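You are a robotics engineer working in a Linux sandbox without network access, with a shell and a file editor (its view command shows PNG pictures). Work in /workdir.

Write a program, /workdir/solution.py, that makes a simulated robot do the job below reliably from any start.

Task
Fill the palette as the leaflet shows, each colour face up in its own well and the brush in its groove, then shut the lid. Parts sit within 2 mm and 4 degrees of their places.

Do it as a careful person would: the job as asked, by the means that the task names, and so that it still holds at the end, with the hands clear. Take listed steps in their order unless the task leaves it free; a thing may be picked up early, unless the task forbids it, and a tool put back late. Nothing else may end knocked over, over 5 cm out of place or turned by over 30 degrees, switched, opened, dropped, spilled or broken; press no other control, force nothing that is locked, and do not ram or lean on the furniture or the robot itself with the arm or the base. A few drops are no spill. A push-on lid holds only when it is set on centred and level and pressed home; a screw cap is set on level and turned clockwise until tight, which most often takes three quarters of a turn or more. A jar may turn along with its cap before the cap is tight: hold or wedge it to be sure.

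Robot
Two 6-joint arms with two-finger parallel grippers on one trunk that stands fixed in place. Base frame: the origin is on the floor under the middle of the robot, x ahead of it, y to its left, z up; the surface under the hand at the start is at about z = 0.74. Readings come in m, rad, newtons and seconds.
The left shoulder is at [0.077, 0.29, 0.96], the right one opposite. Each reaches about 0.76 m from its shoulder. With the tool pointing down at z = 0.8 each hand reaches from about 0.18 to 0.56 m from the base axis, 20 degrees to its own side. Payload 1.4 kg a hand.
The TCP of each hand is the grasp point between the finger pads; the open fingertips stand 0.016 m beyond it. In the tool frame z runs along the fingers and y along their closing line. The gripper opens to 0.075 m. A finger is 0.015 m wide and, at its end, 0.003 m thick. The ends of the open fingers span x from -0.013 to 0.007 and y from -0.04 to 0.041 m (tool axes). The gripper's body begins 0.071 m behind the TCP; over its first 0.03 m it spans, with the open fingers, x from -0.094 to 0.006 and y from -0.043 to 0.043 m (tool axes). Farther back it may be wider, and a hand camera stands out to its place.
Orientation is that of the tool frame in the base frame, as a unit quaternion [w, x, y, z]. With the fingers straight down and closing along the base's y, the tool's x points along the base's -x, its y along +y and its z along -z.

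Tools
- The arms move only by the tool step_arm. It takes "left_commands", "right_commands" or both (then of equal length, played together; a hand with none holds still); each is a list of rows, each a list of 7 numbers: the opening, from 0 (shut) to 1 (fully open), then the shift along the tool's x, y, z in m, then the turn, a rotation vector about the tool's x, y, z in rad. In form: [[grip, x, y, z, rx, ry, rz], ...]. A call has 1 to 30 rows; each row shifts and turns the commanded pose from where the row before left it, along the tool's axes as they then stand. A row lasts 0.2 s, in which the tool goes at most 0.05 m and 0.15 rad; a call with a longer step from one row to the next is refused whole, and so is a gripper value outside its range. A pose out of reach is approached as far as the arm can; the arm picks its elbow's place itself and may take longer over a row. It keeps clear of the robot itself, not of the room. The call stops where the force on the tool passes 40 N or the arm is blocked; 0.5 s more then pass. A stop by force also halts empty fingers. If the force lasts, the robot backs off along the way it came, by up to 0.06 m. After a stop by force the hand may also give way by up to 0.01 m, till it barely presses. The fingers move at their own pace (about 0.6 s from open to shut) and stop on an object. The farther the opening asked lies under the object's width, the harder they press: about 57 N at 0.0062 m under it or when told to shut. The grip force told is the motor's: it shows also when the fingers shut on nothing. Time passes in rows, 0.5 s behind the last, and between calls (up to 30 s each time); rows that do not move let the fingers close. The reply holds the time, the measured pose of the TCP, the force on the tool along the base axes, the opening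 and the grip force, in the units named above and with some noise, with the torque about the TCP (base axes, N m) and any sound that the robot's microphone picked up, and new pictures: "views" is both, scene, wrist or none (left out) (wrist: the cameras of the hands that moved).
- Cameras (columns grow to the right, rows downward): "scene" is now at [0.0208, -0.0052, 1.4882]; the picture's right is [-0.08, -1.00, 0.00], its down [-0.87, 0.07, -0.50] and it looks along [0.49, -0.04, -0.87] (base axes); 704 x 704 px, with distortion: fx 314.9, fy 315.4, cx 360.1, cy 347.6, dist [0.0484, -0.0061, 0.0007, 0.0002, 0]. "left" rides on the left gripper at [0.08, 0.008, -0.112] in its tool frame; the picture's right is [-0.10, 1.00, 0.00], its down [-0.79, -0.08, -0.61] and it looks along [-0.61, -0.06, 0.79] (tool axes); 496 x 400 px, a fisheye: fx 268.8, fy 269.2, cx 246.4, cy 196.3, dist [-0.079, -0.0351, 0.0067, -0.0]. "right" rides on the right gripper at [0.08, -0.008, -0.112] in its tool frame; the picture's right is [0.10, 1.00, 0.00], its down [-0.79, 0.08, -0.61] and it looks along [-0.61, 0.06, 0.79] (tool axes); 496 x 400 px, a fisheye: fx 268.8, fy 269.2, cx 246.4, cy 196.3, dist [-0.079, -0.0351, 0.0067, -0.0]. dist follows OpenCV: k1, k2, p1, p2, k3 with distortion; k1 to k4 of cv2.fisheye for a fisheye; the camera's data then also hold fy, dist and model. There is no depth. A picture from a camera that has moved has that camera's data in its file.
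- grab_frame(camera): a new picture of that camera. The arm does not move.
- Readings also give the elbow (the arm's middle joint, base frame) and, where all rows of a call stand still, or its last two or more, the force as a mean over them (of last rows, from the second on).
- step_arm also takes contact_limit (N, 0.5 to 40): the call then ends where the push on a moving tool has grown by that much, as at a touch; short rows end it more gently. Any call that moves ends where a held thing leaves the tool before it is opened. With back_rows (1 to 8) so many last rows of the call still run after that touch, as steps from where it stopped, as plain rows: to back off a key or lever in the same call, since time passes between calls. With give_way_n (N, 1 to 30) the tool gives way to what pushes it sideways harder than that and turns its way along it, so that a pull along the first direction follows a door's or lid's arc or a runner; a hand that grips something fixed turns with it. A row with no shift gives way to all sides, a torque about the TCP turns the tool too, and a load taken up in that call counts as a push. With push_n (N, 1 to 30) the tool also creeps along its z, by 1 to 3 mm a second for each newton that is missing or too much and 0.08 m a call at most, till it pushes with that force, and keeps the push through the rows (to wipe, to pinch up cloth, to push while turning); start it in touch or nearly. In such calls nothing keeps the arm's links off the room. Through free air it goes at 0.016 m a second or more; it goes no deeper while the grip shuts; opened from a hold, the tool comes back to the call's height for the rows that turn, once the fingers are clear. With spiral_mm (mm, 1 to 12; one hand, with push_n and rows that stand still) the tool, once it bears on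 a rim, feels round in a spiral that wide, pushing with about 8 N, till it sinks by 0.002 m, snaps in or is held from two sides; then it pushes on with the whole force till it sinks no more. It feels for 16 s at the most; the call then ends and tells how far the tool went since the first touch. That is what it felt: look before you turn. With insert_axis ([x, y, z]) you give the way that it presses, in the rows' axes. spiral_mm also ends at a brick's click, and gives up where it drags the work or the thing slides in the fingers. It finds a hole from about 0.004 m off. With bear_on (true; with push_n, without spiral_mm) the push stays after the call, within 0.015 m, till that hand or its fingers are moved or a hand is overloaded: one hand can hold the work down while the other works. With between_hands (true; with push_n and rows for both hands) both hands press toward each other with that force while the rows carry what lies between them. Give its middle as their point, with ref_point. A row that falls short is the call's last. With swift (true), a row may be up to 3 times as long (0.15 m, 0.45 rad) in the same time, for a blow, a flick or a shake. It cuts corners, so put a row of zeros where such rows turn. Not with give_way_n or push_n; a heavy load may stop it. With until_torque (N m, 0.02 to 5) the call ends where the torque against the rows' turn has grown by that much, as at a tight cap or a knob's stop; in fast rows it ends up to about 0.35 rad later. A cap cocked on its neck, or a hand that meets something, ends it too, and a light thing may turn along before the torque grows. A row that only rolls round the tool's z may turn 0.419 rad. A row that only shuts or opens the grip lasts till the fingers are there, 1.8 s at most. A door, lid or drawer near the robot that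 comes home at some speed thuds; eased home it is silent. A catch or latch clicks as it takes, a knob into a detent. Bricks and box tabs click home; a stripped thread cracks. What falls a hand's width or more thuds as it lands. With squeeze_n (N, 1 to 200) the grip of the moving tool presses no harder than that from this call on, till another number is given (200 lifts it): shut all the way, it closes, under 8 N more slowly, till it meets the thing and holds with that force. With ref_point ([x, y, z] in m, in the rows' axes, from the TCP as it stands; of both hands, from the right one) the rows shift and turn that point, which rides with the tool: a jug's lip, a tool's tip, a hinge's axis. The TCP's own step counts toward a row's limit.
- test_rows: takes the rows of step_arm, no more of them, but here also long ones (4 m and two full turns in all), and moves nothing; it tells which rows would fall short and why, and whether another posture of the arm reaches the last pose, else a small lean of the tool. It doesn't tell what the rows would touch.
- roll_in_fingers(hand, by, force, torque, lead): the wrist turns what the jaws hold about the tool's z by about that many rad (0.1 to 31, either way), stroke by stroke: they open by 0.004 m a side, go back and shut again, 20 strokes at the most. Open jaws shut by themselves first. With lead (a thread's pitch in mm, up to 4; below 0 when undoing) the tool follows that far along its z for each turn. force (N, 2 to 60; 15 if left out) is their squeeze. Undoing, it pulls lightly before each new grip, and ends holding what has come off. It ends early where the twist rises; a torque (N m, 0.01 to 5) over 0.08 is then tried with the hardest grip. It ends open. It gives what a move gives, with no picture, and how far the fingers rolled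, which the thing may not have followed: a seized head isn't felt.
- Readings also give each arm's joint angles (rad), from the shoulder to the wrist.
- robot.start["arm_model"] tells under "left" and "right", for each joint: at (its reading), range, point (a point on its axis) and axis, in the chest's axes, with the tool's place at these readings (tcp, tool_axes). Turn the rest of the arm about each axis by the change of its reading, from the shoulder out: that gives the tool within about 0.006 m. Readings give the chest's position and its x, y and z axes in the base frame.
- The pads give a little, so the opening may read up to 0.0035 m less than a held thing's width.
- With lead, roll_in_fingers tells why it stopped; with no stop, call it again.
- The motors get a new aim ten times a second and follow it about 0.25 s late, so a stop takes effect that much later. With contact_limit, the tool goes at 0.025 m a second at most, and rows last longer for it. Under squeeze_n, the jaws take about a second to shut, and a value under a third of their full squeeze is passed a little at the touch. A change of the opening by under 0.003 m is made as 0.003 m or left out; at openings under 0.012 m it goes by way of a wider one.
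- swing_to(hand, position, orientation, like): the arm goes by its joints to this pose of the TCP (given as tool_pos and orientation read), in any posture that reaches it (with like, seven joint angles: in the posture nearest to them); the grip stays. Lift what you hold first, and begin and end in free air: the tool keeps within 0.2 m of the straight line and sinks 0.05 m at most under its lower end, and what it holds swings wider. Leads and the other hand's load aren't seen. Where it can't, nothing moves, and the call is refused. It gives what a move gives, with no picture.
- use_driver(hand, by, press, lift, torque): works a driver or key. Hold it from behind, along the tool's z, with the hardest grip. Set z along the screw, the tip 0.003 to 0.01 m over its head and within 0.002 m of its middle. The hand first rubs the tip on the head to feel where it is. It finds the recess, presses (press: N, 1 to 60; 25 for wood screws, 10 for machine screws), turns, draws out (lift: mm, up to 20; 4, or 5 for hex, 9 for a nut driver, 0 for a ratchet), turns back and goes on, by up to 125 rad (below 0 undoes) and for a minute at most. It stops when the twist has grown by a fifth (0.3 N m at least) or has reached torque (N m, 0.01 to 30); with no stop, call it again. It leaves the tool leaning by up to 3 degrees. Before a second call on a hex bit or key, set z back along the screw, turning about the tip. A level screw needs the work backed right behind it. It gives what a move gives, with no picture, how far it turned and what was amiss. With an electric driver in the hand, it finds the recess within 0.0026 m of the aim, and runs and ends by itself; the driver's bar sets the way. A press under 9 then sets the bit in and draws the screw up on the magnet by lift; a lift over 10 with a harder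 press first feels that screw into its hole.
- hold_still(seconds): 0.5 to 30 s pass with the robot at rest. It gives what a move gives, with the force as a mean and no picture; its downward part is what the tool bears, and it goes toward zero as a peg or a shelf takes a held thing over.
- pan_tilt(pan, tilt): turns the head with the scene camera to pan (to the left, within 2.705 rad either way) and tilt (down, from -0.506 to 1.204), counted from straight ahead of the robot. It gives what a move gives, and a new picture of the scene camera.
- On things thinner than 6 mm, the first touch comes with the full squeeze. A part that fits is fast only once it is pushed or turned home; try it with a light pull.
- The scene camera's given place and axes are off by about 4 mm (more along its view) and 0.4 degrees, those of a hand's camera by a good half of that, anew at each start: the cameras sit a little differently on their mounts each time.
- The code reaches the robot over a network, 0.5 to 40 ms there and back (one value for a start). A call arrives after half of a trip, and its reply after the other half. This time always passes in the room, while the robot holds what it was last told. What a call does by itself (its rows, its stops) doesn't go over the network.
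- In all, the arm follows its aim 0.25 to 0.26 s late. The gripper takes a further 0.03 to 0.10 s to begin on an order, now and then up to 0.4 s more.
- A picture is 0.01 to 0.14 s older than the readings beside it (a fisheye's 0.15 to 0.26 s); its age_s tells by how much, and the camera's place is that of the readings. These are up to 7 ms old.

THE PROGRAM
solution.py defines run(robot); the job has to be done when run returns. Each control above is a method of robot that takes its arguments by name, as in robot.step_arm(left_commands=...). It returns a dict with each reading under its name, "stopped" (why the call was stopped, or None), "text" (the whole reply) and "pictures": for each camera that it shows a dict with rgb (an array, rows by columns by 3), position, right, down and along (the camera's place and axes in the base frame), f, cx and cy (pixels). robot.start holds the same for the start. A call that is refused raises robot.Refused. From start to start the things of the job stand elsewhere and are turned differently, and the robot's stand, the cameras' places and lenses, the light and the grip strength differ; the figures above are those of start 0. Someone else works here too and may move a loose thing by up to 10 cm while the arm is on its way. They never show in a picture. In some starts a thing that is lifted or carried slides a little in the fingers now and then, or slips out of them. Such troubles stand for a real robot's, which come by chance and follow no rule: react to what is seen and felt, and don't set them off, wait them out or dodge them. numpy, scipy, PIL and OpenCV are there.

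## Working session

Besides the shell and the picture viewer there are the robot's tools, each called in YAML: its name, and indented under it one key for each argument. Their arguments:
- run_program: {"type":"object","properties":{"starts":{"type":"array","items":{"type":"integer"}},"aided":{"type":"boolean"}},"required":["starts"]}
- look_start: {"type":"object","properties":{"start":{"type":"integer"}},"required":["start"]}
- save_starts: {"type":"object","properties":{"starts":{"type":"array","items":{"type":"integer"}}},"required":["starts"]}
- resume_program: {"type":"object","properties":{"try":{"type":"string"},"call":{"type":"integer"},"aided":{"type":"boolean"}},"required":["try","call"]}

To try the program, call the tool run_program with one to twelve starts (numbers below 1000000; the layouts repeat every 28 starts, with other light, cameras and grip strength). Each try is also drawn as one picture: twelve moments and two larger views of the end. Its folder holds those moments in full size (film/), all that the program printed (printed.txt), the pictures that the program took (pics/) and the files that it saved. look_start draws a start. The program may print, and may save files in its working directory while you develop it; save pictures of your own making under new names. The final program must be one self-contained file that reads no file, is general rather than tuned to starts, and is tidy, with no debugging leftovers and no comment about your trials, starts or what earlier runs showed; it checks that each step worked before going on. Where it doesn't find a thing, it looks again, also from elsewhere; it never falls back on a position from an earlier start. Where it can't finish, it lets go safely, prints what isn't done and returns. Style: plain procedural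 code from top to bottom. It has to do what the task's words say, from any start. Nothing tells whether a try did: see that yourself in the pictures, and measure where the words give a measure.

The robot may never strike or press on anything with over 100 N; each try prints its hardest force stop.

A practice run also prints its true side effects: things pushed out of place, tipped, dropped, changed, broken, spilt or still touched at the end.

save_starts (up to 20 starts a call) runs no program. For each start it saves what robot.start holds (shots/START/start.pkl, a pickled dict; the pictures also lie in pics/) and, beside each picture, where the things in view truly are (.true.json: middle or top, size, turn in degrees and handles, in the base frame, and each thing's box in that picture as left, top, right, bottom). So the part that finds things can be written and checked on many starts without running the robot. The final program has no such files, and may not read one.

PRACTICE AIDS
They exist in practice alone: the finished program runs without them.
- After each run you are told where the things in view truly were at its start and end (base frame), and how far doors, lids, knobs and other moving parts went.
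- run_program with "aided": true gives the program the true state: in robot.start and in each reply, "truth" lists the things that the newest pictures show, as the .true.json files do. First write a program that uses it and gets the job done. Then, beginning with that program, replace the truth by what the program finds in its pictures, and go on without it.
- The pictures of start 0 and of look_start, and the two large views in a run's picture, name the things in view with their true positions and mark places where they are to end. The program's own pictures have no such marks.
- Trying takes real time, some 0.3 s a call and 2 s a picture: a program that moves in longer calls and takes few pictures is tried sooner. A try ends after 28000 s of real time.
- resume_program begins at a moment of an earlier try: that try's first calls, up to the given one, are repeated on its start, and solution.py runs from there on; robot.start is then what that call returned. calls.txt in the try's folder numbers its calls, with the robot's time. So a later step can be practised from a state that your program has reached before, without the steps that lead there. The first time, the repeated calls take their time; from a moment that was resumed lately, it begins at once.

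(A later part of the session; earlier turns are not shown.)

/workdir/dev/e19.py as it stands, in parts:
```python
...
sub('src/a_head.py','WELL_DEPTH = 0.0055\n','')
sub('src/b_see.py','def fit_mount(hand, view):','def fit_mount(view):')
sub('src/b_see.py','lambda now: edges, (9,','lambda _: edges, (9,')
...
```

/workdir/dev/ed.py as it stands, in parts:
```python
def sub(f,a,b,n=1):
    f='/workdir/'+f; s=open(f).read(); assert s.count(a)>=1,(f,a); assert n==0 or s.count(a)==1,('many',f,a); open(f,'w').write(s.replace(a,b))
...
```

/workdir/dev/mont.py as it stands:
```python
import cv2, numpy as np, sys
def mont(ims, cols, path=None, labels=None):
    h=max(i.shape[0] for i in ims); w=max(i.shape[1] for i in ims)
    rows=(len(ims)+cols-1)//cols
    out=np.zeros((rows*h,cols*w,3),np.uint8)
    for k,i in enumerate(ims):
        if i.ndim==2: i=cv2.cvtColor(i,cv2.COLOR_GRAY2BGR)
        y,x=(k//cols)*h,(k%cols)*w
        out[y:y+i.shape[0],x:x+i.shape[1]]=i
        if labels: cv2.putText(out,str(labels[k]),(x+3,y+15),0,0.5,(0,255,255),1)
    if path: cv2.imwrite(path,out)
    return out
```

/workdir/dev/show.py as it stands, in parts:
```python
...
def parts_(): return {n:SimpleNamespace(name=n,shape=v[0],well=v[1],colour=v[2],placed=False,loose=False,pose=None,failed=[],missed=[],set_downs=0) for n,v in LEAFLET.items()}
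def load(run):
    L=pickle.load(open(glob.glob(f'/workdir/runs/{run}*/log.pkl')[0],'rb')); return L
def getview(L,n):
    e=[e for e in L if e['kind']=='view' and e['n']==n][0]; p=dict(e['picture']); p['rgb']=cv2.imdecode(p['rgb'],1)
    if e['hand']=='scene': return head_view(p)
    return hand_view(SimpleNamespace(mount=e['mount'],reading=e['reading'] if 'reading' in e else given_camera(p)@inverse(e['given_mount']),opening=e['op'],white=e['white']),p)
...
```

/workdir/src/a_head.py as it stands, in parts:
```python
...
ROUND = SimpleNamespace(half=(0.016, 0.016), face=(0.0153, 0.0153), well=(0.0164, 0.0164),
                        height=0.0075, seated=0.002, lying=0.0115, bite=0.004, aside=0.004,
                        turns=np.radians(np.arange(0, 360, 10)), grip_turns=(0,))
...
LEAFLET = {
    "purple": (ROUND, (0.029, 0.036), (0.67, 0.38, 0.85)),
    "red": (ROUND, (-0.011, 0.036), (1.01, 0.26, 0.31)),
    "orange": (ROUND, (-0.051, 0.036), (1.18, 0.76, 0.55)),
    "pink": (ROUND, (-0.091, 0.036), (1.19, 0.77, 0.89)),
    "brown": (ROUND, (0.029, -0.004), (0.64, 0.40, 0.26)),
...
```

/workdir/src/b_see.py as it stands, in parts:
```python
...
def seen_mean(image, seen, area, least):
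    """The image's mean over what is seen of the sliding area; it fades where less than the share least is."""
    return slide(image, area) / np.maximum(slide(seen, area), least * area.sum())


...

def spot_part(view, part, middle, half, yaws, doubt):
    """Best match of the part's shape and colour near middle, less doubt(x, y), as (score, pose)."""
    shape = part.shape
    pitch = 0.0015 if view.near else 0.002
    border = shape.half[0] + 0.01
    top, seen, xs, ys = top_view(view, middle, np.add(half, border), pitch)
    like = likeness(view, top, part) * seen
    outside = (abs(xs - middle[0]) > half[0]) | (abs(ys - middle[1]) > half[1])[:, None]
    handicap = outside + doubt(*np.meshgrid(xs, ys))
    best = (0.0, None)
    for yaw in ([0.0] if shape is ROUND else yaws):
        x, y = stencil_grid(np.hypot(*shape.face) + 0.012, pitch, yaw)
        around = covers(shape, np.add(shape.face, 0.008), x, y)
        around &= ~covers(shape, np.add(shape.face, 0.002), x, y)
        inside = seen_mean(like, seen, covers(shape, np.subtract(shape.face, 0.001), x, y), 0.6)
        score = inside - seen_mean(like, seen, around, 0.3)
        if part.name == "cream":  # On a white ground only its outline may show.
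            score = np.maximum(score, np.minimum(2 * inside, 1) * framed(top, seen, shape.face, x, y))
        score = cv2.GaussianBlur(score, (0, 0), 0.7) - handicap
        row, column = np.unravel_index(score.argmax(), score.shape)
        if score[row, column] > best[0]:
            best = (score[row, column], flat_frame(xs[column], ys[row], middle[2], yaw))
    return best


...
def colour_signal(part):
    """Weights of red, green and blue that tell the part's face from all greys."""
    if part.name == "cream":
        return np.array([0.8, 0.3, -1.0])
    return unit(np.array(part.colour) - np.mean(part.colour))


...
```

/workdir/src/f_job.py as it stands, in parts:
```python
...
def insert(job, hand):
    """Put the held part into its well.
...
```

```bash
cd /workdir; cat dev/t_teal.py; cat dev/show.py; cat build.py; cat dev/ed.py; ls dev
```

```text
import sys; sys.path.insert(0,'/workdir/dev')
from show import *
import show; show.say=lambda *a:None
L=load('044_start129'); P=parts_()['teal']
ims=[]
for e in L:
    if e['kind']=='view' and e['n']>=146:
        v=getview(L,e['n']); mid=np.array([0.292,0.008,0.7515])
        if v.near and np.linalg.norm(v.camera[:3,3]-mid)>0.22: continue
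        if not v.near and e['n'] not in (147,149,154,155): continue
        top,seen,xs,ys=top_view(v,mid,(0.06,0.06),0.0015)
        st=top@colour_signal(P); lk=likeness(v,top,P)
        s,p=spot_part(v,P,mid,(0.045,0.045) if v.near else (0.25,0.6),[0],lambda x,y:0*x)
        f=''
        if v.near and p is not None: f=[round(fit_part(v,P,p,r,loose_slack(ROUND),c)[1],2) for r,c in ((NARROW,1),(NARROW,0),(WIDE,1))]
        print(e['n'],e['hand'],'%.2f'%s,None if p is None else p[:2,3].round(3),f)
        ims.append(cv2.resize(np.vstack([np.clip(top[...,::-1]*200,0,255),np.repeat(np.clip(st*600,0,255)[...,None],3,2),np.repeat(lk[...,None]*255,3,2)]).astype(np.uint8),None,fx=2,fy=2))
mont(ims[:12],12,'/workdir/view/a.png',list(range(len(ims[:12]))))
import pickle,json,time,sys,glob
sys.path.insert(0,'/workdir/dev')
from mont import mont
exec('\n'.join(open(f).read() for f in sorted(glob.glob('/workdir/src/*.py'))))
np.set_printoptions(suppress=True,linewidth=200)
def parts_(): return {n:SimpleNamespace(name=n,shape=v[0],well=v[1],colour=v[2],placed=False,loose=False,pose=None,failed=[],missed=[],set_downs=0) for n,v in LEAFLET.items()}
def load(run):
    L=pickle.load(open(glob.glob(f'/workdir/runs/{run}*/log.pkl')[0],'rb')); return L
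def getview(L,n):
    e=[e for e in L if e['kind']=='view' and e['n']==n][0]; p=dict(e['picture']); p['rgb']=cv2.imdecode(p['rgb'],1)
    if e['hand']=='scene': return head_view(p)
    return hand_view(SimpleNamespace(mount=e['mount'],reading=e['reading'] if 'reading' in e else given_camera(p)@inverse(e['given_mount']),opening=e['op'],white=e['white']),p)
def draw(L,n,zoom=2,crop=None,over=True):
    v=getview(L,n); im=cv2.resize(v.picture['rgb'][...,::-1],None,fx=zoom,fy=zoom,interpolation=cv2.INTER_CUBIC); P=parts_()
    def dots(pts,c):
        for u in project(v,pts):
            if np.abs(u).max()<3000: cv2.circle(im,tuple(np.round(((u+.5)*zoom-.5)*8).astype(int)),6,c,-1,shift=3)
    if over:
      for e in L:
        if e.get('n')==n and e['kind']=='case':
            for p in P.values(): dots(carry(e['pose'],outline(p.shape,p.shape.well)[0]+[*p.well,0]),(0,255,0))
            dots(carry(e['pose'],outline(OBLONG,CASE_HALF,.005)[0]),(0,255,0))
        if e.get('n')==n and e['kind']=='part':
            s=P[e['name']].shape; dots(carry(e['pose'],outline(s,s.face)[0]),(255,255,0))
    if crop:
        c=project(v,carry(v.tool,[TIP]))[0]; x,y=int((c[0]-crop[0])*zoom),int((c[1]-crop[1])*zoom); im=im[max(y,0):y+2*crop[1]*zoom,max(x,0):x+2*crop[0]*zoom]
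    return im
if __name__=='__main__':
    L=load(sys.argv[1]); ns=eval(sys.argv[2]); z=int(sys.argv[3]) if len(sys.argv)>3 else 1; crop=eval(sys.argv[4]) if len(sys.argv)>4 else None
    ims=[draw(L,n,z,crop,len(sys.argv)<6) for n in ns]
    mont(ims,min(len(ims),max(1,2000//ims[0].shape[1])),'/workdir/view/a.png',list(ns))
import glob,sys,re
extra=[a for a in sys.argv[1:] if a.endswith('.py')]
final='final' in sys.argv
s='\n\n'.join(open(f).read() for f in sorted(glob.glob('/workdir/src/*.py'))+extra)
if final:
    s='\n'.join(l for l in s.split('\n') if not l.rstrip().endswith('#DEV')).rstrip()+'\n'
    s=re.sub(r'\n{4,}','\n\n\n',s)
open('/workdir/solution.py','w').write(s); compile(s,'solution.py','exec'); print(len(s.split('\n')),'lines')
def sub(f,a,b,n=1):
    f='/workdir/'+f; s=open(f).read(); assert s.count(a)>=1,(f,a); assert n==0 or s.count(a)==1,('many',f,a); open(f,'w').write(s.replace(a,b))
def fn(f,name,new):
    """replace the top-level function name by new"""
    import re
    f='/workdir/'+f; s=open(f).read(); m=re.search(r'^def %s\(.*?(?=^\S|\Z)'%name,s,re.S|re.M) 
    m=re.search(r'^def %s\(.*?\n(?=\n\n\S|\Z)'%name,s,re.S|re.M); assert m,name
    open(f,'w').write(s[:m.start()]+new.strip('\n')+'\n'+s[m.end():] if new.strip() else s[:m.start()]+s[m.end():].lstrip('\n'))
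_p.py
a10.py
a2.py
a3.py
a4.py
a5.py
a6.py
a7.py
a8.py
a9.py
b1.py
base.py
brush.pkl
calls.py
cam.py
cream_head.pkl
cream_maps.pkl
cream_near.pkl
e1.py
e10.py
e11.py
e12.py
e13.py
e14.py
e15.py
e16.py
e17.py
e18.py
e19.py
e2.py
e20.py
e21.py
e3.py
e4.py
e5.py
e6.py
e7.py
e8.py
e9.py
ed.py
fake_move.py
fit0.py
g1.py
held.pkl
ins.py
kin.py
mk_brush.py
mk_held.py
mk_seat.py
mont.py
moved.py
pm.py
probe_head.py
probe_lid.py
probe_lid2.py
probe_lid3.py
probe_sync.py
reach.py
replay.py
seat.pkl
show.py
sum.sh
t1.py
t10.py
t11.py
t12.py
t13.py
t14.py
t15.py
t16.py
t17.py
t18.py
t19.py
t2.py
t20.py
t21.py
t3.py
t4.py
t5.py
t6.py
t7.py
t8.py
t9.py
t_237.py
t_237b.py
t_243.py
t_b237.py
t_bad.py
t_brush.py
t_brush10.py
t_brush11.py
t_brush12.py
t_brush13.py
t_brush2.py
t_brush3.py
t_brush4.py
t_brush5.py
t_brush6.py
t_brush7.py
t_brush8.py
t_brush9.py
t_calls.py
t_drift.py
t_jump.py
t_lid.py
t_lid2.py
t_mount2.py
t_mount3.py
t_mount4.py
t_mount5.py
t_moved.py
t_pull.py
t_pull2.py
t_room.py
t_teal.py
t_watch.py
x1.py
x2.py
x3.py
x4.py
x5.py
x6.py
x7.py
x_ins.py
xlib.py
```

```bash
cd /workdir; cat src/e_look.py
```

```text
# ---------------------------------------------------------------- looking

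def find_case_from_head(job):
    """The case's pose in the head camera's newest picture, or None."""
    searches = [((0.45, 0, TABLE_Z + CASE_HEIGHT), (0.25, 0.4), np.radians(np.arange(0, 360, 5)))]
    if job.case:
        searches.insert(0, (job.case.pose[:3, 3], (0.012, 0.012), [yaw_of(job.case.pose)]))
    for search in searches:
        score, pose = spot_case(job.scene, job.parts, *search)
        say("head case %.2f" % score) if score < 0.75 else None  #DEV
        if score > (0.55 if search is searches[-1] else job.case_score - 0.1):
            job.case_score = score
            pose = fit_case(job.scene, job.parts, pose, (3, 2, 1.5))[0]
            return flat_frame(*pose[:2, 3], TABLE_Z + CASE_HEIGHT, yaw_of(pose))
    return None


def doubt_of(job, case, part, missed=()):
    """How much a match for the part is doubted at each place.

    Parts that are in must not be taken for it, nor the case's blank corners for the cream pan,
    and a place is doubted more for each close look that has missed the part there.
    """
    decoys = [(*other.well, 0.014) for other in job.parts if other.placed]
    decoys += [(x, -0.041, 0.018) for x in (-0.094, 0.094) if part.name == "cream"]
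    places = [(*carry(case.pose, [x, y, 0])[:2], radius, 1.0) for x, y, radius in decoys]
    places += [(*pose[:2, 3], 0.025, 0.1) for pose in missed]
    return lambda x, y: sum(weight * (np.hypot(x - a, y - b) < radius) for a, b, radius, weight in places)


def well_is_empty(job, part):
    """Whether the head camera's newest picture shows the dark floor of the part's well."""
    line = np.outer(np.linspace(-0.5, 0.5, 9), [part.shape.well[0], 0, 0])
    colours = sample(job.scene.rgb, project(job.scene, carry(job.case.pose @ seat_of(part), line))[None])
    return np.median(colours.max(-1)) < (0.35 + max(part.colour)) / 2


def find_part_from_head(job, part):
    """The part's pose in the head camera's newest picture, or None."""
    level, doubt = TABLE_Z + part.shape.lying, doubt_of(job, job.case, part, part.missed)
    if part.loose and not well_is_empty(job, part):
        seat = job.case.pose @ seat_of(part)
        score, pose = spot_part(job.scene, part, seat[:3, 3], (0.015, 0.015), ALL_YAWS, doubt)
        say("head at well", part.name, "%.2f" % score)  #DEV
        return pose if score > 0.5 else seat
    score, pose = spot_part(job.scene, part, (0.43, 0, level), (0.25, 0.6), ALL_YAWS, doubt)
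    if part.pose is not None:
        near_score, near_pose = spot_part(job.scene, part, (*part.pose[:2, 3], level), (0.03, 0.03), ALL_YAWS, doubt)
        if near_score + 0.25 > score:
            score, pose = near_score + 0.1, near_pose
    say("head", part.name, "%.2f" % score, None if pose is None else pose[:2, 3].round(3))  #DEV
    return pose if score > 0.35 else None


def parts_beside_case(job):
    """Copies of the parts that the head camera's newest picture shows near enough to the case to be crowded by it."""
    seen = [SimpleNamespace(**{**vars(part), "pose": find_part_from_head(job, part), "failed": []})
            for part in job.parts if not (part.placed or part.loose)]
    return [part for part in seen if part.pose is not None and 0 < off_case(job.case, part.pose[:3, 3]) < 0.14]


def find_part_from_hands(job, part):
    """The part's pose as the hand cameras show it from several places over the table, or None."""
    best_score, best = 0.45, None
    for hand in job.hands:
        for x, y, yaw, lean in ((0.33, 0.42, 0.3, 0.1), (0.45, 0.38, 0.0, 0.5), (0.47, 0.16, -0.3, 0.5),
                                (0.44, 0.02, -0.6, 0.5), (0.3, 0.1, -0.6, 0.1)):
            lookout = aim_poses([x, y * hand.side, OVER_THE_LID, yaw * hand.side, lean, 0])[0]
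            if travel(job, hand, job.case, lookout, grip=FULL_OPENING, look=True):
                see_case(job, hand, search=True)
                below = (max(x, 0.38), y * hand.side, TABLE_Z + part.shape.lying)
                doubt = doubt_of(job, hand.case, part, part.missed)
                score, pose = spot_part(hand.view, part, below, (0.17, 0.17), ALL_YAWS, doubt)
                say("search", hand.name, "%.2f" % score, None if pose is None else pose[:2, 3].round(3))  #DEV
                if score > best_score and track_part(hand, part, pose, loose_slack(part.shape), 0.65) is not None:
                    best_score, best = score, pose
            else: say("search: not reached", hand.name, x, y)  #DEV
        hand.case = job.case
        park(job, hand)
    return best


def note_case(job, pose):
    """Take it that the case stands at pose, for both hands too."""
    job.case = SimpleNamespace(pose=pose, lid=LID_OPEN)
    for hand in job.hands:
        hand.case = job.case


def note_place(job, part, pose):
    """Take it that the part lies at pose, if that is given; tells whether it is."""
    if pose is None:
        return False
    if part.failed and not close_to(pose, part.pose, 0.02, np.inf):
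        part.failed, job.in_reach = [], None
    part.pose = pose
    part.loose = off_case(job.case, pose[:3, 3]) < 0
    return True


def survey(job, part=None):
    """Park the hands and find the case, and the part if one is named, with the head camera."""
    for hand in job.hands:
        park(job, hand)
    for pan, tilt in ((0.0, 1.0), (0.35, 0.9), (-0.35, 0.9), (0.0, 1.2)):
        job.scene = head_view(job.robot.pan_tilt(pan=pan, tilt=tilt)["pictures"]["scene"])
        dev_scene(job.scene)  #DEV
        pose = find_case_from_head(job)
        if pose is None:
            continue
        if not job.case or not close_to(pose, job.case.pose, 0.008, 0.06):
            say("case at", pose[:2, 3].round(3), np.degrees(yaw_of(pose)).round())  #DEV
            note_case(job, pose)
        if part is None or note_place(job, part, find_part_from_head(job, part)):
            return True
    return False


def close_to(pose, other, distance, angle, period=2 * np.pi):
    return (np.linalg.norm(pose[:2, 3] - other[:2, 3]) < distance
            and abs(wrap(yaw_of(pose) - yaw_of(other), period)) < angle)


def calibrate(job, hand):
    """Measure the hand camera's white and its true place on the gripper.

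    The brightest of several pictures shows the dark fingers against a light ground.
    """
    brightest = 0
    for index, (y, yaw) in enumerate(((0.05, -0.6), (0.25, -0.9), (0.12, 0.1), (0.36, 0.6), (-0.03, -1.1))):
        pose = aim_poses([0.29, y * hand.side, 0.9, yaw * hand.side, 0.05, 0])[0]
        if not travel(job, hand, job.case, pose, grip=FULL_OPENING, look=True):
            continue
        if np.isscalar(brightest):
            hand.white = table_white(hand.view).astype(np.float32)
        view = hand_view(hand, hand.view.picture)
        view.rgb = brightest = np.maximum(brightest, view.rgb)
        mount, share = fit_mount(view)
        say("mount", hand.name, six(inverse(hand.given_mount) @ mount), "%.2f" % share)  #DEV
        if share > 0.7:
            hand.mount = mount
        if share > 0.9 and index >= 2:
            break
    park(job, hand)


def on_ray(view, seen, point, normal=None):
    """The pose slid along the camera's ray into a plane through point.

    A pan's bearing is seen much better than its distance. Without a normal the distance is kept.
    """
    eye = view.camera[:3, 3]
    ray = seen[:3, 3] - eye
    normal = ray if normal is None else normal
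    return frame(eye + ray * ((point - eye) @ normal) / (ray @ normal), seen[:3, :3])


def track_part(hand, part, guess, slack, least=0.55):
    """The part's pose in the hand's newest picture, where it is near guess; else None."""
    fits = [fit_part(hand.view, part, guess, NARROW, slack),
            fit_part(hand.view, part, guess, NARROW, slack, by_colour=False),
            fit_part(hand.view, part, guess, WIDE, slack)]
    dev_pick = np.argmax([share - doubt for (_, share), doubt in zip(fits, (0, 0.15, 0.1))])  #DEV
    pose, share = fits[np.argmax([share - doubt for (_, share), doubt in zip(fits, (0, 0.15, 0.1))])]
    dev_note("part", pose=pose, name=part.name, share=share)  #DEV
    say("FIT", part.name, dev_pick, np.round([s for _, s in fits], 2)) if share < 0.7 or dev_pick else None  #DEV
    return pose if share > least else None


def see_part(job, hand, part, guess):
    """Search the hand's newest picture for the part; gives its pose, turned like guess, or None."""
    yaws = yaw_of(guess) + np.radians(np.arange(-20, 21, 5))
    score, pose = spot_part(hand.view, part, guess[:3, 3], (0.045, 0.045), yaws, doubt_of(job, hand.case, part))
    say("spot", part.name, "%.2f" % score)  #DEV
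    if score < 0.35:
        return None
    if part.shape is ROUND:
        pose = flat_frame(*pose[:3, 3], yaw_of(guess))
    return track_part(hand, part, pose, loose_slack(part.shape))


def see_held(hand):
    """Check that the part is still in the jaws, and see in the newest picture how it sits there."""
    part, grasp, view = hand.held, hand.grasp, hand.view
    if hand.opening < grasp.width - 0.004:
        return False
    grasp.tool = between_jaws(grasp, grasp.tool)
    before = view.tool @ inverse(grasp.tool)
    seen = track_part(hand, part, before, held_slack(part, grasp))
    if seen is not None:
        hand.dev_range = (np.linalg.norm(seen[:3, 3] - view.camera[:3, 3]) - np.linalg.norm(before[:3, 3] - view.camera[:3, 3])) * 1000  #DEV
        grasp.tool = between_jaws(grasp, inverse(on_ray(view, seen, before[:3, 3])) @ view.tool)
    return seen is not None or part.name == "cream"  # In the gripper's shadow its outline may not show.


def free_of_held(hand):
    """What of the hand's newest picture is hidden neither by the gripper nor by the part that it holds."""
    view, free = hand.view, hand.view.free.copy()
    if hand.held:
        blank_out(free, view, carry(view.tool @ inverse(hand.grasp.tool), body_points(hand.held.shape)), 2)
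    return free


def see_case(job, hand, search=False):
    """Bring the hand's idea of the case's pose up to date from its newest picture."""
    view, pose, free = hand.view, hand.case.pose, free_of_held(hand)
    if search:
        yaws = yaw_of(pose) + np.radians(np.arange(-8, 9, 4))
        score, pose = spot_case(view, job.parts, pose[:3, 3], (0.07, 0.07), yaws, free)
        say("spot case %.2f" % score) if score < 0.7 else None  #DEV
        if score < 0.45:
            return False
    pose, share = fit_case(view, job.parts, pose, WIDE if search else NARROW, free)
    if share < 0.93:
        pose, share = max((pose, share), fit_case(view, job.parts, pose, WIDE, free), key=lambda fit: fit[1])
    dev_note("case", pose=pose, share=share, placed=[p.name for p in job.parts if p.placed])  #DEV
    hand.dev_share = share  #DEV
    found_again = search and close_to(pose, hand.case.pose, 0.006, 0.05)
    if share < (0.55 if found_again else 0.67):
        say("case share %.2f" % share)  #DEV
        return not search and see_case(job, hand, search=True)
    hand.case = SimpleNamespace(pose=pose, lid=hand.case.lid)
    return True


def case_has_moved(job, hand):
    """Whether the hand's newest picture clearly shows the case at a new place, which is then noted."""
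    def spot(distance, degrees):
        yaws = yaw_of(job.case.pose) + np.radians(np.arange(-degrees, degrees + 1, 6))
        return spot_case(hand.view, job.parts, job.case.pose[:3, 3], (distance, distance), yaws, free_of_held(hand))

    score, pose = spot(0.13, 30)
    moved = score > max(0.5, spot(0.03, 12)[0] + 0.2)
    say("watch %.2f %.2f" % (score, spot(0.03, 12)[0]), *(["MOVED", pose[:2, 3].round(3), np.degrees(yaw_of(pose)).round()] if moved else []))  #DEV
    if moved:
        note_case(job, pose)
    return moved


def case_is_near(job, hand):
    """Whether the hand's newest picture shows the case about where the head camera last saw it."""
    if see_case(job, hand, search=True) and close_to(hand.case.pose, job.case.pose, 0.04, 0.2):
        return True
    case_has_moved(job, hand)
    return False


def pose_on_case(hand, part, seen, sunk=True):
    """The pose of a pan that lies on the case: on its face, tipped into a well or, if it may be, sunk in one."""
    case = hand.case.pose

    def at_height(height):
        return on_ray(hand.view, seen, carry(case, height * UP), case[:3, 2])

    low = inverse(case) @ at_height(part.shape.seated)
    if tilt_of(low) < LEVEL:
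        in_a_well = min(np.linalg.norm(low[:2, 3] - well) for _, well, _ in LEAFLET.values()) < CENTRED
        return at_height(part.shape.seated if sunk and in_a_well else part.shape.height)
    low_edge = -(outline(part.shape, part.shape.half)[0] @ low[2, :3]).min()
    return at_height(min(part.shape.seated + low_edge, part.shape.height))


def pan_off_seat(hand, part):
    """The pan's pose relative to its seat as the hand's newest picture shows it, or None."""
    seat = hand.case.pose @ seat_of(part)
    fits = [fit_part(hand.view, part, seat, reaches, loose_slack(part.shape, 0.2))
            for reaches in (NARROW[1:], NARROW, WIDE)]
    seen, share = max(fits, key=lambda fit: fit[1])
    dev_note("part", pose=seen, name=part.name, share=share)  #DEV
    free = inverse(seat) @ seen
    off = inverse(seat) @ on_ray(hand.view, seen, seat[:3, 3], seat[:3, 2])
    say("seated?", part.name, "%.2f" % share, six(free), "pinned", (off[:2, 3] * 1000).round(2), dev_truth(part))  #DEV
    if share < 0.7:
        return None
    if tilt_of(off) < LEVEL and np.hypot(*off[:2, 3]) < CENTRED and free[2, 3] < 0.004:
        return off
    return inverse(seat) @ pose_on_case(hand, part, seen, sunk=False)


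def brush_lies_in(view, seat, part):
    """Whether the view shows the handle in its groove, and nothing of the brush against the face round that."""
    def ratios(points, beside):
        """The points' colours over those of their neighbours, where both are in sight."""
        pixels = np.array([project(view, carry(seat, points + shift)) for shift in (0, beside)])
        rgb = sample(view.rgb, pixels)[:, (sample(view.free, pixels) > 0.99).all(0)] + 0.02
        return rgb[0] / rgb[1]

    eye = carry(inverse(seat), view.camera[:3, 3])
    hidden = BRUSH.face[1] * np.hypot(*eye[1:]) / eye[2]
    ring, outward = outline(BRUSH, (BRUSH.well[0] + 0.003, hidden + 0.001), 0.001)
    darkening = 1 - ratios(ring, 0.007 * outward).min(1)
    handle = ratios(box_points(np.arange(-0.04, 0.041, 0.002), [-0.002], [0]), np.array([0, 0.018, 0]))
    if len(darkening) < len(ring) / 2 or len(handle) < 15:
        return False
    handle_shows = np.median(handle @ colour_signal(part)) > 0.07 or np.median(handle) > 0.55
    return handle_shows and np.convolve(darkening, np.ones(7) / 7).max() < 0.33


def brush_off_seat(job, part):
    """The brush's pose relative to its seat, or None.

    It is seen from the front, where an end that rests on the rim stands out as if turned.
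    """
    _, pose, hand = min(((*plan_front_view(hand, part), hand) for hand in job.hands), key=lambda plan: plan[0])
    park(job, *(other for other in job.hands if other is not hand))
    if not (travel(job, hand, hand.case, pose, look=True) and case_is_near(job, hand)):
        return None
    view, seat = hand.view, hand.case.pose @ seat_of(part)
    say("lies in?", brush_lies_in(view, seat, part), dev_truth(part))  #DEV
    if brush_lies_in(view, seat, part):
        return np.eye(4)

    def back_and_ends(pose):
        back, _, *ends = part_edges(view, part, pose, view.free)
        return [back, *ends]

    seen, share = fit_pose(view, seat, back_and_ends, WIDE, (0.02, 0.02, 1e-5, 1e-4, 1e-4, 0.3))
    dev_note("part", pose=seen, name=part.name, share=share)  #DEV
    say("seated? brush %.2f" % share, six(inverse(seat) @ seen), "eye", (carry(inverse(seat), view.camera[:3, 3]) * 1000).round(), "%.2f" % hand.dev_share, dev_truth(part))  #DEV
    return inverse(seat) @ seen if share > 0.7 else None


def is_seated(part, off):
    if part.shape is BRUSH:
        handle = np.outer([-1, 1], [part.shape.face[0], 0, 0])
        moved = (carry(off, handle) - handle)[:, :2]
        return abs(moved).max() < 0.003 and moved[:, 1].max() < 0.0017
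    return tilt_of(off) < LEVEL and np.hypot(*off[:2, 3]) < CENTRED and off[2, 3] < 0.001


def way_to_seat(part, off):
    """Along which way in the case's frame the part is best pushed, and how short it is of its seat."""
    way = unit((off[:3, 2] if tilt_of(off) > LEVEL else -off[:3, 3]) * [1, 1, 0])
    if part.shape is not ROUND:
        axis = 0 if part.shape is BRUSH else abs(way).argmax()
        way = np.eye(3)[axis] * np.copysign(1, way[axis])
    return way, max(-off[:3, 3] @ way, ROUND.aside)


def check_seat(job, hand, part):
    """See whether a part that lies on the case sits in its well; gives its pose relative to its seat, or None.

    A pan is judged by the hand's newest picture.
    """
    if part.shape is BRUSH:
        off = brush_off_seat(job, part)
    else:
        off = pan_off_seat(hand, part) if see_case(job, hand) else None
    if off is not None and is_seated(part, off):
        part.placed, part.loose = True, False
    return off
```

```bash
cd /workdir; cat src/f_job.py; cat src/z_dev.py
```

```text
# ---------------------------------------------------------------- taking and placing

def grasp_pose(hand, part, grasp, seen, on_case):
    """The tool's pose for taking the part, square to what it lies on."""
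    normal = hand.case.pose[:3, 2] if on_case else seen[:3, 2] if tilt_of(seen) < 0.13 else UP
    if part.shape is BRUSH:
        normal = unit(UP - seen[:3, 0] * seen[2, 0])
    sideways = unit(np.cross(normal, seen[:3, 0]))
    position = seen[:3, 3]
    if on_case:
        too_low = part.shape.bite + 0.0005 - carry(inverse(hand.case.pose), position)[2]
        position = position + normal * (too_low if part.shape is BRUSH else max(too_low, 0))
    return frame(position, np.c_[np.cross(sideways, normal), sideways, normal]) @ grasp.tool


def take(job, hand, part, grasp):
    """Pick the part up; tells whether the hand now holds it."""
    on_case = part.loose
    opening = grasp.width + (0.008 if on_case else 0.012)
    pose = best_taking(job, hand, part, grasp)[1]
    part.failed.append(pose @ grasp.tool)
    above = stand_off(hand, job.case, pose @ grasp.tool, opening, 0.045)
    if not travel(job, hand, job.case, above, grip=opening, look=True):
        return False
    if on_case and not see_case(job, hand, search=True):
        return False
    if on_case and part.shape is not BRUSH:
        check_seat(job, hand, part)
    seen = None if part.placed else see_part(job, hand, part, pose)
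    if seen is None:
        part.missed.append(pose)
        return False
    part.missed = []
    say("skew", six(inverse(pose) @ seen), "aim", aim_of(hand, above).round(2))  #DEV
    case = hand.case if on_case else SimpleNamespace(
        pose=shifted(job.case.pose, seen[:3, 3] - pose[:3, 3]), lid=job.case.lid)
    if not np.isfinite(awkwardness(hand, case, grasp_pose(hand, part, grasp, seen, on_case)[None], opening)[0]):
        say("pick infeasible")  #DEV
        return False
    seen = come_round(job, hand, part, grasp, seen, on_case)
    if seen is not None:
        relax(job, hand, 0.7)
        move(job, hand, grip=0, rest=7, squeeze_n=SQUEEZE, look=True)
        hand.held, hand.grasp = part, SimpleNamespace(**{**vars(grasp), "tool": inverse(seen) @ hand.reading})
        if abs(hand.opening - grasp.width) > 0.004 or not see_held(hand):
            say("BAD GRIP", hand.opening)  #DEV
            hand.held = None
            move(job, hand, grip=opening, rest=3)
        else:
            part.loose = False
            say("shut", hand.opening, six(grasp.tool @ inverse(hand.grasp.tool)), "range %.1f" % hand.dev_range)  #DEV
    back_off(job, hand, case)
    return still_held(hand)


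def feel_face(job, hand, part, grasp, seen):
    """Touch the ground beside the pan, which tells its height better than the camera does.

    Gives a point on its face and its normal, or None. A finger that stops high may stand
    on a tray's rim, so the jaws are then narrowed for a second, firmer touch.
    """
    pose = grasp_pose(hand, part, grasp, seen, False)
    normal = seen[:3, 2] if tilt_of(seen) < 0.13 else UP
    for again in (False, True):
        if again:
            relax(job, hand, 1.0)
            if settle(job, hand, shifted(pose, 0.007 * UP), (0.001, 0.002), in_air=True):
                return None
            move(job, hand, grip=grasp.width + 0.005, rest=3)
        beside = pose[:3, 3] - hand.reading[:3, 3]
        if not touch_down(job, hand, beside * [0.7, 0.7, 1] - 0.005 * UP, 0.02, stalls=1 + again):
            say("NO TOUCH")  #DEV
            return None
        face = lowest_tip(hand, normal) + normal * (part.shape.height + 0.0004)
        if (face - seen[:3, 3]) @ normal < (0.0065 if again else 0.003):
            return face, normal
        say("STOPPED HIGH %.1f" % ((face - seen[:3, 3]) @ normal * 1000), hand.force, (strain_of(hand) * 1000).round(1))  #DEV
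    return None


def come_round(job, hand, part, grasp, seen, on_case):
    """Bring the open fingers round the part; gives its pose, or None if that fails."""
    def goal():
        return grasp_pose(hand, part, grasp, seen, on_case)

    def look_again(point=None, normal=None):
        move(job, hand, look=True)
        now = track_part(hand, part, seen, loose_slack(part.shape))
        if now is None or part.shape is BRUSH:
            return now
        if on_case:
            return pose_on_case(hand, part, now) if see_case(job, hand) else None
        return now if point is None else on_ray(hand.view, now, point, normal)

    if settle(job, hand, shifted(goal(), 0.011 * UP), (0.002, 0.002), in_air=True):
        return None
    seen = look_again()
    if seen is not None and part.shape is not BRUSH and not on_case:
        face = feel_face(job, hand, part, grasp, seen)
        if face is None:
            return None
        dev_before = seen  #DEV
        seen = look_again(*face)
        say("touch", None if seen is None else six(inverse(dev_before) @ seen), "F", hand.force[2], "cmd", ((hand.command - hand.reading)[:3, 3] * 1000).round(1))  #DEV
        relax(job, hand, 1.0)
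    for _ in range(3):
        if seen is None or settle(job, hand, goal(), (0.0012, 0.0009)):
            return None
        seen = look_again(seen[:3, 3])
        if seen is not None:
            miss = (carry(hand.reading, TIP) - carry(goal(), TIP)) @ seen[:3, :3]
            say("round", (miss * 1000).round(1), SETTLE[-2:])  #DEV
            if np.hypot(*miss[:2]) < 0.002 and abs(miss[2]) < 0.0013:
                return seen
    return None


def still_held(hand):
    if hand.held and hand.opening < hand.grasp.width - 0.004:
        say("SLIPPED OUT", hand.held.name, hand.reading[:3, 3].round(3))  #DEV
        hand.held = None
    return hand.held is not None


def let_go(job, hand, case):
    relax(job, hand)
    move(job, hand, grip=hand.grasp.width + 0.005, rest=3)
    hand.held = None
    back_off(job, hand, case, look=True)


def set_down(job, hand):
    """Leave the held part on bare table, to be taken afresh."""
    part = hand.held
    for _ in range(2):
        pose = plan_set_down(job, hand)
        say("set down at", aim_of(hand, pose).round(2))  #DEV
        if travel(job, hand, job.case, shifted(pose, CARRY_HEIGHT * UP)) or not still_held(hand):
            break
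        back_off(job, hand, job.case)
    if still_held(hand):
        touch_down(job, hand, (0.012 - CARRY_HEIGHT) * UP, 0.06)
        part.pose, part.failed = hand.reading @ inverse(hand.grasp.tool), []
        part.set_downs += 1
        let_go(job, hand, job.case)


def approach_well(job, hand):
    """Carry the part to a look at the case from near its well; gives its angle there, or None."""
    part, angle = hand.held, None
    for _ in range(4):
        cost, best = best_entry(hand, hand.case, part, hand.grasp, angle)
        if not np.isfinite(cost):
            say("entry infeasible")  #DEV
            return None
        if angle is not None and abs(wrap(best - angle)) < 0.2:
            return best
        angle = best
        pose = hand.case.pose @ laid_on_rim(part, angle) @ hand.grasp.tool
        above = stand_off(hand, hand.case, pose, hand.opening, CARRY_HEIGHT - 0.004)
        arrived = travel(job, hand, hand.case, above, watch=True, look=True)
        if not still_held(hand) or (arrived and not see_held(hand)):
            return None
        if not (arrived and case_is_near(job, hand)):
            angle = None
            if not survey(job):
                return None
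        else:  #DEV
            say("case skew", six(inverse(job.case.pose) @ hand.case.pose), "%.2f" % hand.dev_share, "aim", aim_of(hand, above).round(2), "cost %.1f" % cost)  #DEV
    return None


def ways_home(hand, angle):
    """Along which ways, in the case's frame, a finger and then the shut tips are to push the held part home.

    A way that is not needed is zero.
    """
    part = hand.held
    forward, left, _ = turn(UP * (angle + hand.grasp.turn)).T
    sideways = left * np.copysign(part.shape is not BRUSH, left[1])
    if part.shape is ROUND:
        return sideways, np.zeros(3)
    return sideways, min(forward, -forward,
                         key=lambda way: plan_push(hand, hand.case, part, way, part.shape.aside)[0] - way[1])


def dev_off(hand, angle):  #DEV
    tip = carry(inverse(hand.case.pose), lowest_tip(hand, hand.case.pose[:3, 2]))[2]  #DEV
    return six(inverse(hand.case.pose @ laid_on_rim(hand.held, 0)) @ hand.reading @ inverse(hand.grasp.tool) @ flat_frame(0, 0, 0, -angle)) + " tip %.1f range %.1f share %.2f room %.0f" % (tip * 1000, hand.dev_range, hand.dev_share, 1000 * lid_room(hand.case, hand.reading[None], hull_points(hand.opening))[0])  #DEV
def lay_on_rim(job, hand, angle, offset):
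    """Lower the held part onto its well's rim, so far off its middle; tells whether that worked."""
    def goal(gap):
        return hand.case.pose @ laid_on_rim(hand.held, angle, offset + gap * UP) @ hand.grasp.tool

    for gap, slack in [(0.01, (0.002, 0.002))] + [(0.004, (0.001, 0.0015))] * 3:
        if settle(job, hand, goal(gap), slack, in_air=True):
            return False
        move(job, hand, look=True)
        if not (see_held(hand) and see_case(job, hand)):
            return False
        if gap < 0.005 and np.linalg.norm(carry(goal(gap), TIP)[:2] - carry(hand.reading, TIP)[:2]) < 0.0015:
            break
    return not settle(job, hand, goal(0.001), (0.001, 0.001), tries=6)


def lower_fingers(job, hand, pose, opening):
    """Bring the fingers down to this pose in the case's frame, looking on the way; tells whether they got there."""
    above = stand_off(hand, hand.case, hand.case.pose @ pose, opening, CARRY_HEIGHT)
    if not (travel(job, hand, hand.case, above, watch=True, grip=opening, look=True) and case_is_near(job, hand)):
        return False
    for rise in (0.014, 0.008):
        before = hand.case.pose
        if settle(job, hand, shifted(before @ pose, rise * UP), (0.002, 0.002), in_air=True):
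            return False
        move(job, hand, look=True)
        if not (see_case(job, hand) and close_to(hand.case.pose, before, 0.008, 0.05)):
            return False
    return not settle(job, hand, hand.case.pose @ pose, (0.002, 0.001), tries=6)


def push_home(job, hand, part, way, short):
    """Push a part that lies so short of its well along way with the shut fingertips."""
    cost, pose = plan_push(hand, hand.case, part, way, short)
    say("push", part.name, way.round(1), "%.1f cost %.1f" % (short * 1000, cost), aim_of(hand, hand.case.pose @ pose).round(2), "askew %.0f" % np.degrees(wrap(yaw_of(pose @ frame(axes=POINTING_DOWN)) - np.arctan2(way[1], way[0]))))  #DEV
    if not np.isfinite(cost):
        return
    if lower_fingers(job, hand, shifted(pose, -(short + part.shape.aside) * way), 0):
        sweep(job, hand, shifted(pose, 0.005 * way), way)
        move(job, hand, look=True)  #DEV
        say("pushed", " ".join(hand.dev_seq), dev_truth(part))  #DEV
    back_off(job, hand, hand.case)


def work_in(job, hand, part, way):
    """Push the part, which the hand has just left at its well, till it is seen to be seated."""
    lookout, opening, short = inverse(hand.case.pose) @ hand.command, hand.grip, part.shape.aside
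    for _ in range(4):
        if way.any():
            push_home(job, hand, part, way, short)
            if part.shape is not BRUSH:
                travel(job, hand, hand.case, hand.case.pose @ lookout, grip=opening, look=True)
        off = check_seat(job, hand, part)
        if part.placed or off is None or np.linalg.norm(off[:2, 3]) > 0.015:
            return
        way, short = way_to_seat(part, off)


def insert(job, hand):
    """Put the held part into its well.

    The arm cannot hit a well that is so tight. So the part is laid on the rim, a little aside,
    and pushed across: it tips into the well, whose wall then guides it home.
    """
    part = hand.held
    for _ in range(3):
        angle = approach_well(job, hand)
        if angle is None:
            return
        sideways, lengthways = ways_home(hand, angle)
        if lay_on_rim(job, hand, angle, -part.shape.aside * (sideways + lengthways)):
            say("laid", sideways.round(1), lengthways.round(1), dev_off(hand, angle), SETTLE[-3:])  #DEV
            move(job, hand, grip=hand.grasp.width + 0.005, rest=3)
            hand.held, part.pose, part.loose = None, job.case.pose @ seat_of(part), True
            move(job, hand, look=True)  #DEV
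            say("released", dev_truth(part))  #DEV
            if sideways.any():
                end = laid_on_rim(part, angle, 0.005 * sideways - part.shape.aside * lengthways) @ hand.grasp.tool
                sweep(job, hand, end, sideways)
                move(job, hand, look=True)  #DEV
                say("swept", " ".join(hand.dev_seq), dev_truth(part))  #DEV
            back_off(job, hand, hand.case, look=True)
            work_in(job, hand, part, lengthways)
            return
        back_off(job, hand, hand.case)
        if not still_held(hand):
            return


def pull_case(job, pull):
    """Pinch a wall of the case and draw it so far over the table."""
    cost, pinch, hand = min(((*plan_case_pull(job, hand, pull), hand) for hand in job.hands), key=lambda plan: plan[0])
    say("PULL", hand.name, cost, six(pinch))  #DEV
    if not np.isfinite(cost):
        return
    if lower_fingers(job, hand, pinch, WALL_OPENING):
        move(job, hand, grip=0, rest=7, squeeze_n=SQUEEZE)
        start = hand.reading
        say("pinched", hand.opening)  #DEV
        for _ in range(30 if hand.opening > 0.003 else 0):
            job.pulled = True
            gone = hand.reading[:3, 3] - start[:3, 3]
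            say("  ", (gone * 1000).round(1), (strain_of(hand) * 1000).round(), hand.opening, hand.force)  #DEV
            if gone @ unit(pull) > np.linalg.norm(pull) or hand.opening < 0.003:
                break
            step = 0.004 * unit(pull) - np.clip(0.5 * (gone[2] - 0.001), -0.002, 0.002) * UP
            if move(job, hand, [shifted(hand.command, step)]):
                break
        relax(job, hand, 0.8)
        move(job, hand, grip=WALL_OPENING, rest=3)
        note_case(job, shifted(job.case.pose, (hand.reading - start)[:3, 3] * [1, 1, 0]))
    back_off(job, hand, hand.case)


def bring_within_reach(job):
    """Pull the case a little if a step is hard as things stand now; tells whether that was tried."""
    for tries in range(3):
        pull = None if job.in_reach is job.case else choose_pull(job, parts_beside_case(job))
        if pull is None:
            job.in_reach = job.case
            return tries > 0
        pull_case(job, pull)
        survey(job)
    return True


def transfer(job, part, search):
    """One go at bringing the part into its well, or at least to a better place for that."""
    found = survey(job, part)
    if bring_within_reach(job):
        found = survey(job, part)
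    if search or not found:
        found = note_place(job, part, find_part_from_hands(job, part)) or found
    if found and part.shape is BRUSH and part.loose:
        check_seat(job, None, part)
        found = not part.placed and survey(job, part)
    plan = plan_transfer(job, part) if found else None
    if plan is None:
        say("no plan")  #DEV
        return
    hand, grasp, stop_over = plan
    say("==", part.name, hand.name, "turn %.1f" % grasp.turn, "lean %.0f" % np.degrees(np.arccos(-grasp.tool[2, 2])), "stop" * int(stop_over), job.dev_costs)  #DEV
    if take(job, hand, part, grasp) and not stop_over:
        insert(job, hand)
    if still_held(hand):
        set_down(job, hand)


# ---------------------------------------------------------------- the lid

def lower_lid(job, hand, aims):
    """Lead the lid most of the way down from behind; tells whether the hand has gone that way."""
    case = job.case
    behind = shifted(aim_poses(aims[0])[0], 0.025 * case.pose[:3, 1])
    if not travel(job, hand, case, stand_off(hand, case, behind, 0, 0.05), grip=0):
        return False
    job.scene = head_view(job.robot.grab_frame(camera="scene")["pictures"]["scene"])
    dev_scene(job.scene)  #DEV
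    now = find_case_from_head(job)
    if now is not None and not close_to(now, case.pose, 0.015, 0.1):
        return False
    hand.heard = ""
    move(job, hand, [behind], pace=0.008)
    move(job, hand, aim_poses(aims[:-2]), pace=0.008)
    return True


def press_lid(job, hand):
    """Press the lowered lid near its front edge; tells whether its catch has clicked."""
    def tip_on_case():
        return carry(inverse(hand.case.pose) @ hand.reading, TIP)

    down = SimpleNamespace(pose=job.case.pose, lid=0.0)
    presses = np.array([[*carry(down.pose, [x, -0.045, 0.025]), aim_of(hand, hand.command)[3], lean, 0]
                        for x in np.arange(-0.06, 0.061, 0.02) for lean in np.radians(np.arange(0, 41, 5))])
    costs = awkwardness(hand, down, aim_poses(presses), 0)
    costs += 20 * abs(carry(inverse(down.pose), presses[:, :3])[:, 0])
    move(job, hand, aim_poses(presses[costs.argmin()]), pace=0.01, look=True)
    seen = see_case(job, hand, search=True)  # It shows through its lid.
    say("over lid", seen, "%.2f" % hand.dev_share, (tip_on_case() * 1000).round(1))  #DEV
    forward = np.clip(tip_on_case()[1] + 0.048, -0.015, 0.015) if seen else 0.0
    touch_down(job, hand, -forward * down.pose[:3, 1], 0.03)
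    missed_lid = seen and tip_on_case()[2] < LID_THICKNESS
    say("on lid?", not missed_lid, (tip_on_case() * 1000).round(1), hand.heard, hand.force)  #DEV
    for _ in range(0 if missed_lid else 30):
        if "click" in hand.heard or move(job, hand, [shifted(hand.command, -0.004 * UP)], rest=2):
            break
    say("pressed", hand.force, hand.heard)  #DEV
    back_off(job, hand, down)
    if "click" in hand.heard:
        job.case = down
    return job.case is down


def shut_lid(job):
    """Shut the lid, in another way after two failed goes; tells whether its catch has clicked."""
    for go in range(6):
        plans = lid_pushes(job, job.case, LID_BEARINGS) if survey(job) else []
        if plans:
            _, aims, hand = plans[go // 2 % len(plans)]
            say("lid", hand.name, "%.1f" % _, aims[0].round(2), (carry(inverse(job.case.pose), aims[-1, :3]) * 1000).round())  #DEV
            if lower_lid(job, hand, aims) and press_lid(job, hand):
                return True
    return False


# ---------------------------------------------------------------- the job

def fill(job):
    """Bring the parts into their wells in the leaflet's order; tells whether all are in."""
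    for part in job.parts:
        for go in range(MOST_TRIES):
            if not part.placed:
                transfer(job, part, search=go % 5 == 4)
                dev_save()  #DEV
        if not part.placed:
            return False
    return True


def run(robot):
    parts = [SimpleNamespace(name=name, shape=shape, well=well, colour=colour, pose=None,
                             placed=False, loose=False, failed=[], missed=[], set_downs=0)
             for name, (shape, well, colour) in LEAFLET.items()]
    hands = [new_hand(robot.start, "left", 1), new_hand(robot.start, "right", -1)]
    job = SimpleNamespace(robot=robot, hands=hands, parts=parts, scene=None,
                          case=None, case_score=0, in_reach=None, pulled=False)
    if not survey(job):
        print("Nothing is done: the palette was not found.")
        return
    for hand in hands:
        calibrate(job, hand)
    filled = fill(job)
    if filled and survey(job):
        for part in parts:
            if well_is_empty(job, part):
                say("NOT IN WELL?", part.name)  #DEV
                part.placed, part.loose = False, True
        filled = fill(job)
    shut = filled and shut_lid(job)
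    for hand in hands:
        park(job, hand)
    survey(job)  #DEV
    dev_save()  #DEV
    if not shut:
        print("Not done:", ", ".join([part.name for part in parts if not part.placed] + ["shutting the lid"]))
import pickle, time, os  #DEV
DEVLOG = []  #DEV
def dev_call(hand, reply, options):  #DEV
    DEVLOG.append(dict(kind="call", hand=hand.name, t=reply["time_s"], cmd=hand.command, read=hand.reading, F=hand.force, op=hand.opening, stopped=reply["stopped"], options=options, text=reply["text"], truth=reply.get("truth")))  #DEV
    if reply["stopped"] or "heard" in reply["text"] or "sound" in reply["text"]: say("   !", reply["time_s"], hand.name, reply["stopped"], [l for l in reply["text"].split("\n") if "sound" in l or "heard" in l])  #DEV
DEVN = [0]  #DEV
def dev_view(hand):  #DEV
    DEVN[0] += 1  #DEV
    p = dict(hand.view.picture); p["rgb"] = cv2.imencode(".png", p["rgb"])[1]  #DEV
    DEVLOG.append(dict(kind="view", n=DEVN[0], hand=hand.name, picture=p, op=hand.opening, mount=hand.mount, given_mount=hand.given_mount, reading=hand.reading, white=hand.white))  #DEV
def dev_note(kind, **k):  #DEV
    DEVLOG.append(dict(kind=kind, n=DEVN[0], **k))  #DEV
def dev_save():  #DEV
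    pickle.dump(DEVLOG, open("log.pkl", "wb"))  #DEV
def six(pose):  #DEV
    return "[%.2f %.2f %.2f | %.1f %.1f %.1f]" % (*pose[:3, 3] * 1000, *np.degrees(Rotation.from_matrix(pose[:3, :3]).as_rotvec()))  #DEV
def say(*a):  #DEV
    with open("dev.txt", "a") as f: print("#%d" % DEVN[0], *a, file=f)  #DEV
SETTLE = []  #DEV
def dev_scene(view):  #DEV
    DEVN[0] += 1  #DEV
    p = dict(view.picture); p["rgb"] = cv2.imencode(".png", p["rgb"])[1]  #DEV
    DEVLOG.append(dict(kind="view", n=DEVN[0], hand="scene", picture=p))  #DEV
def dev_truth(part):  #DEV
    t = [e["truth"] for e in DEVLOG if e["kind"] == "call"][-1]  #DEV
    if not t: return ""  #DEV
    t = t["things"] if isinstance(t, dict) else t  #DEV
    c = [x for x in t if x["name"] == "palette case"]  #DEV
    if not c: return "?"  #DEV
    C = flat_frame(*c[0]["centre"][:2], 0.751, np.radians(c[0]["yaw"]))  #DEV
    o = [(carry(inverse(C @ flat_frame(*part.well, 0)), x["centre"]) * 1000, x.get("tilt")) for x in t if x["name"].endswith((" pan", "d brush"))]  #DEV
    d, tilt = min(o, key=lambda x: np.linalg.norm(x[0]))  #DEV
    return "TRUTH %s tilt %s" % (d.round(0), tilt)  #DEV
_run = run  #DEV
def run(robot):  #DEV
    try: _run(robot)  #DEV
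    finally: dev_save()  #DEV
```

```bash
cd /workdir; cp -r src old/src_044b 2>/dev/null; cat > /tmp/e.py <<'EOF'
import sys; sys.path.insert(0,'/workdir/dev')
from ed import *
sub('src/b_see.py','''def spot_part(view, part, middle, half, yaws, doubt):''','''def stands_out(top, seen, part, x, y):
    """From 0 to 1, how clearly a round face has more of the part's colour than its ground on every side."""
    strength = np.maximum(top @ colour_signal(part), 0) * seen
    outside, sector = np.hypot(x, y) - ROUND.face[0], np.floor(np.arctan2(y, x) / np.radians(60)) % 6
    inside = seen_mean(strength, seen, outside < -0.001, 0.6)
    ground = [seen_mean(strength, seen, (abs(outside - 0.005) < 0.003) & (sector == k), 0.3) for k in range(6)]
    return np.interp(np.max(ground, 0) / (inside + 1e-3), [0.65, 0.95], [1, 0])


def spot_part(view, part, middle, half, yaws, doubt):''')
sub('src/b_see.py','''        score = inside - seen_mean(like, seen, around, 0.3)
''','''        ground = seen_mean(like, seen, around, 0.3)
        if shape is ROUND:  # The ground may be of its own hue, but duller.
            ground *= 1 - stands_out(top, seen, part, x, y)
        score = inside - ground
''')
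EOF
python /tmp/e.py; python dev/t_teal.py; ls runs | tail -40
```

```text
146 left 0.97 [0.286 0.006] [np.float64(1.0), np.float64(1.0), np.float64(1.0)]
147 scene 0.99 [0.294 0.004] 
148 right 0.99 [0.295 0.02 ] [np.float64(0.98), np.float64(0.91), np.float64(0.98)]
149 scene 0.99 [0.292 0.006] 
151 right 0.00 None 
154 scene 0.99 [0.294 0.004] 
155 scene 1.00 [0.294 0.006] 
167 right 1.00 [0.293 0.018] [np.float64(1.0), np.float64(0.94), np.float64(1.0)]
169 left 0.00 None 
186 right 1.00 [0.293 0.017] [np.float64(1.0), np.float64(1.0), np.float64(1.0)]
200 right 1.00 [0.293 0.018] [np.float64(1.0), np.float64(0.97), np.float64(1.0)]
204 right 0.00 None 
040_start2
040_start237
040_start25
040_start26
040_start4
040_start5
040_start7
041_start237
041_start243
041_start29
041_start30
041_start32
041_start35
041_start53
041_start54
042_start141
042_start16
042_start183
042_start209
042_start237
042_start36
042_start38
042_start40
042_start43
042_start45
043_start142
043_start152
043_start170
043_start180
043_start30
043_start40
043_start41
044_start127
044_start129
044_start142
044_start170
044_start37
044_start45
044_start68
solution_015.py
```

```bash
cd /workdir; cat > dev/t_fp.py <<'EOF'
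import sys; sys.path.insert(0,'/workdir/dev')
from show import *
import show, os
from multiprocessing import Pool
show.say=lambda *a:None
cv2.setNumThreads(1)
new_so=show.stands_out
def one(run):
    L=pickle.load(open(run+'/log.pkl','rb'))
    ns=[e['n'] for e in L if e['kind']=='view' and e['hand']=='scene']
    out=[]
    for n in ns[:1]+ns[len(ns)//2:len(ns)//2+1]:
        v=getview(L,n)
        for P in parts_().values():
            if P.shape is not ROUND: continue
            r=[]
            for so in (lambda *a:0.0,new_so):
                show.stands_out=so
                s,p=spot_part(v,P,(0.43,0,0.7515),(0.25,0.6),[0],lambda x,y:0*x)
                if p is None: r.append((0,np.zeros(2),0,np.zeros(2))); continue
                s2,p2=spot_part(v,P,(0.43,0,0.7515),(0.25,0.6),[0],lambda x,y:1.0*(np.hypot(x-p[0,3],y-p[1,3])<0.03))
                r.append((s,p[:2,3],s2,np.zeros(2) if p2 is None else p2[:2,3]))
            out.append((os.path.basename(run),n,n==ns[0],P.name,r))
    return out
runs=[r for r in sorted(glob.glob('/workdir/runs/0[2-4]*_start*')) if os.path.exists(r+'/log.pkl')]
print(len(runs))
with Pool(os.cpu_count()) as pool: res=sum(pool.map(one,runs),[])
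pickle.dump(res,open('/tmp/fp.pkl','wb'))
for name in list(LEAFLET)[:8]:
    R=[r for r in res if r[3]==name and r[2]]
    o=np.array([(r[4][0][0],r[4][0][2],r[4][1][0],r[4][1][2]) for r in R])
    print(name,len(R),'old best min %.2f p5 %.2f second max %.2f p95 %.2f margin min %.2f| new best min %.2f p5 %.2f second max %.2f p95 %.2f margin min %.2f'%(o[:,0].min(),np.percentile(o[:,0],5),o[:,1].max(),np.percentile(o[:,1],95),(o[:,0]-o[:,1]).min(),o[:,2].min(),np.percentile(o[:,2],5),o[:,3].max(),np.percentile(o[:,3],95),(o[:,2]-o[:,3]).min()))
for r in res:
    (s,p,s2,p2),(t,q,t2,q2)=r[4]
    if r[2] and (np.linalg.norm(p-q)>0.006 or (t-t2<0.25 and t-t2<s-s2-0.03)): print(r[:4],'old %.2f'%s,p.round(3),'%.2f'%s2,'new %.2f'%t,q.round(3),'%.2f'%t2,q2.round(3))
EOF
nproc; time timeout 560 python dev/t_fp.py
```

```text
2
138
real	9m20.010s
user	0m0.643s
sys	0m0.132s
```

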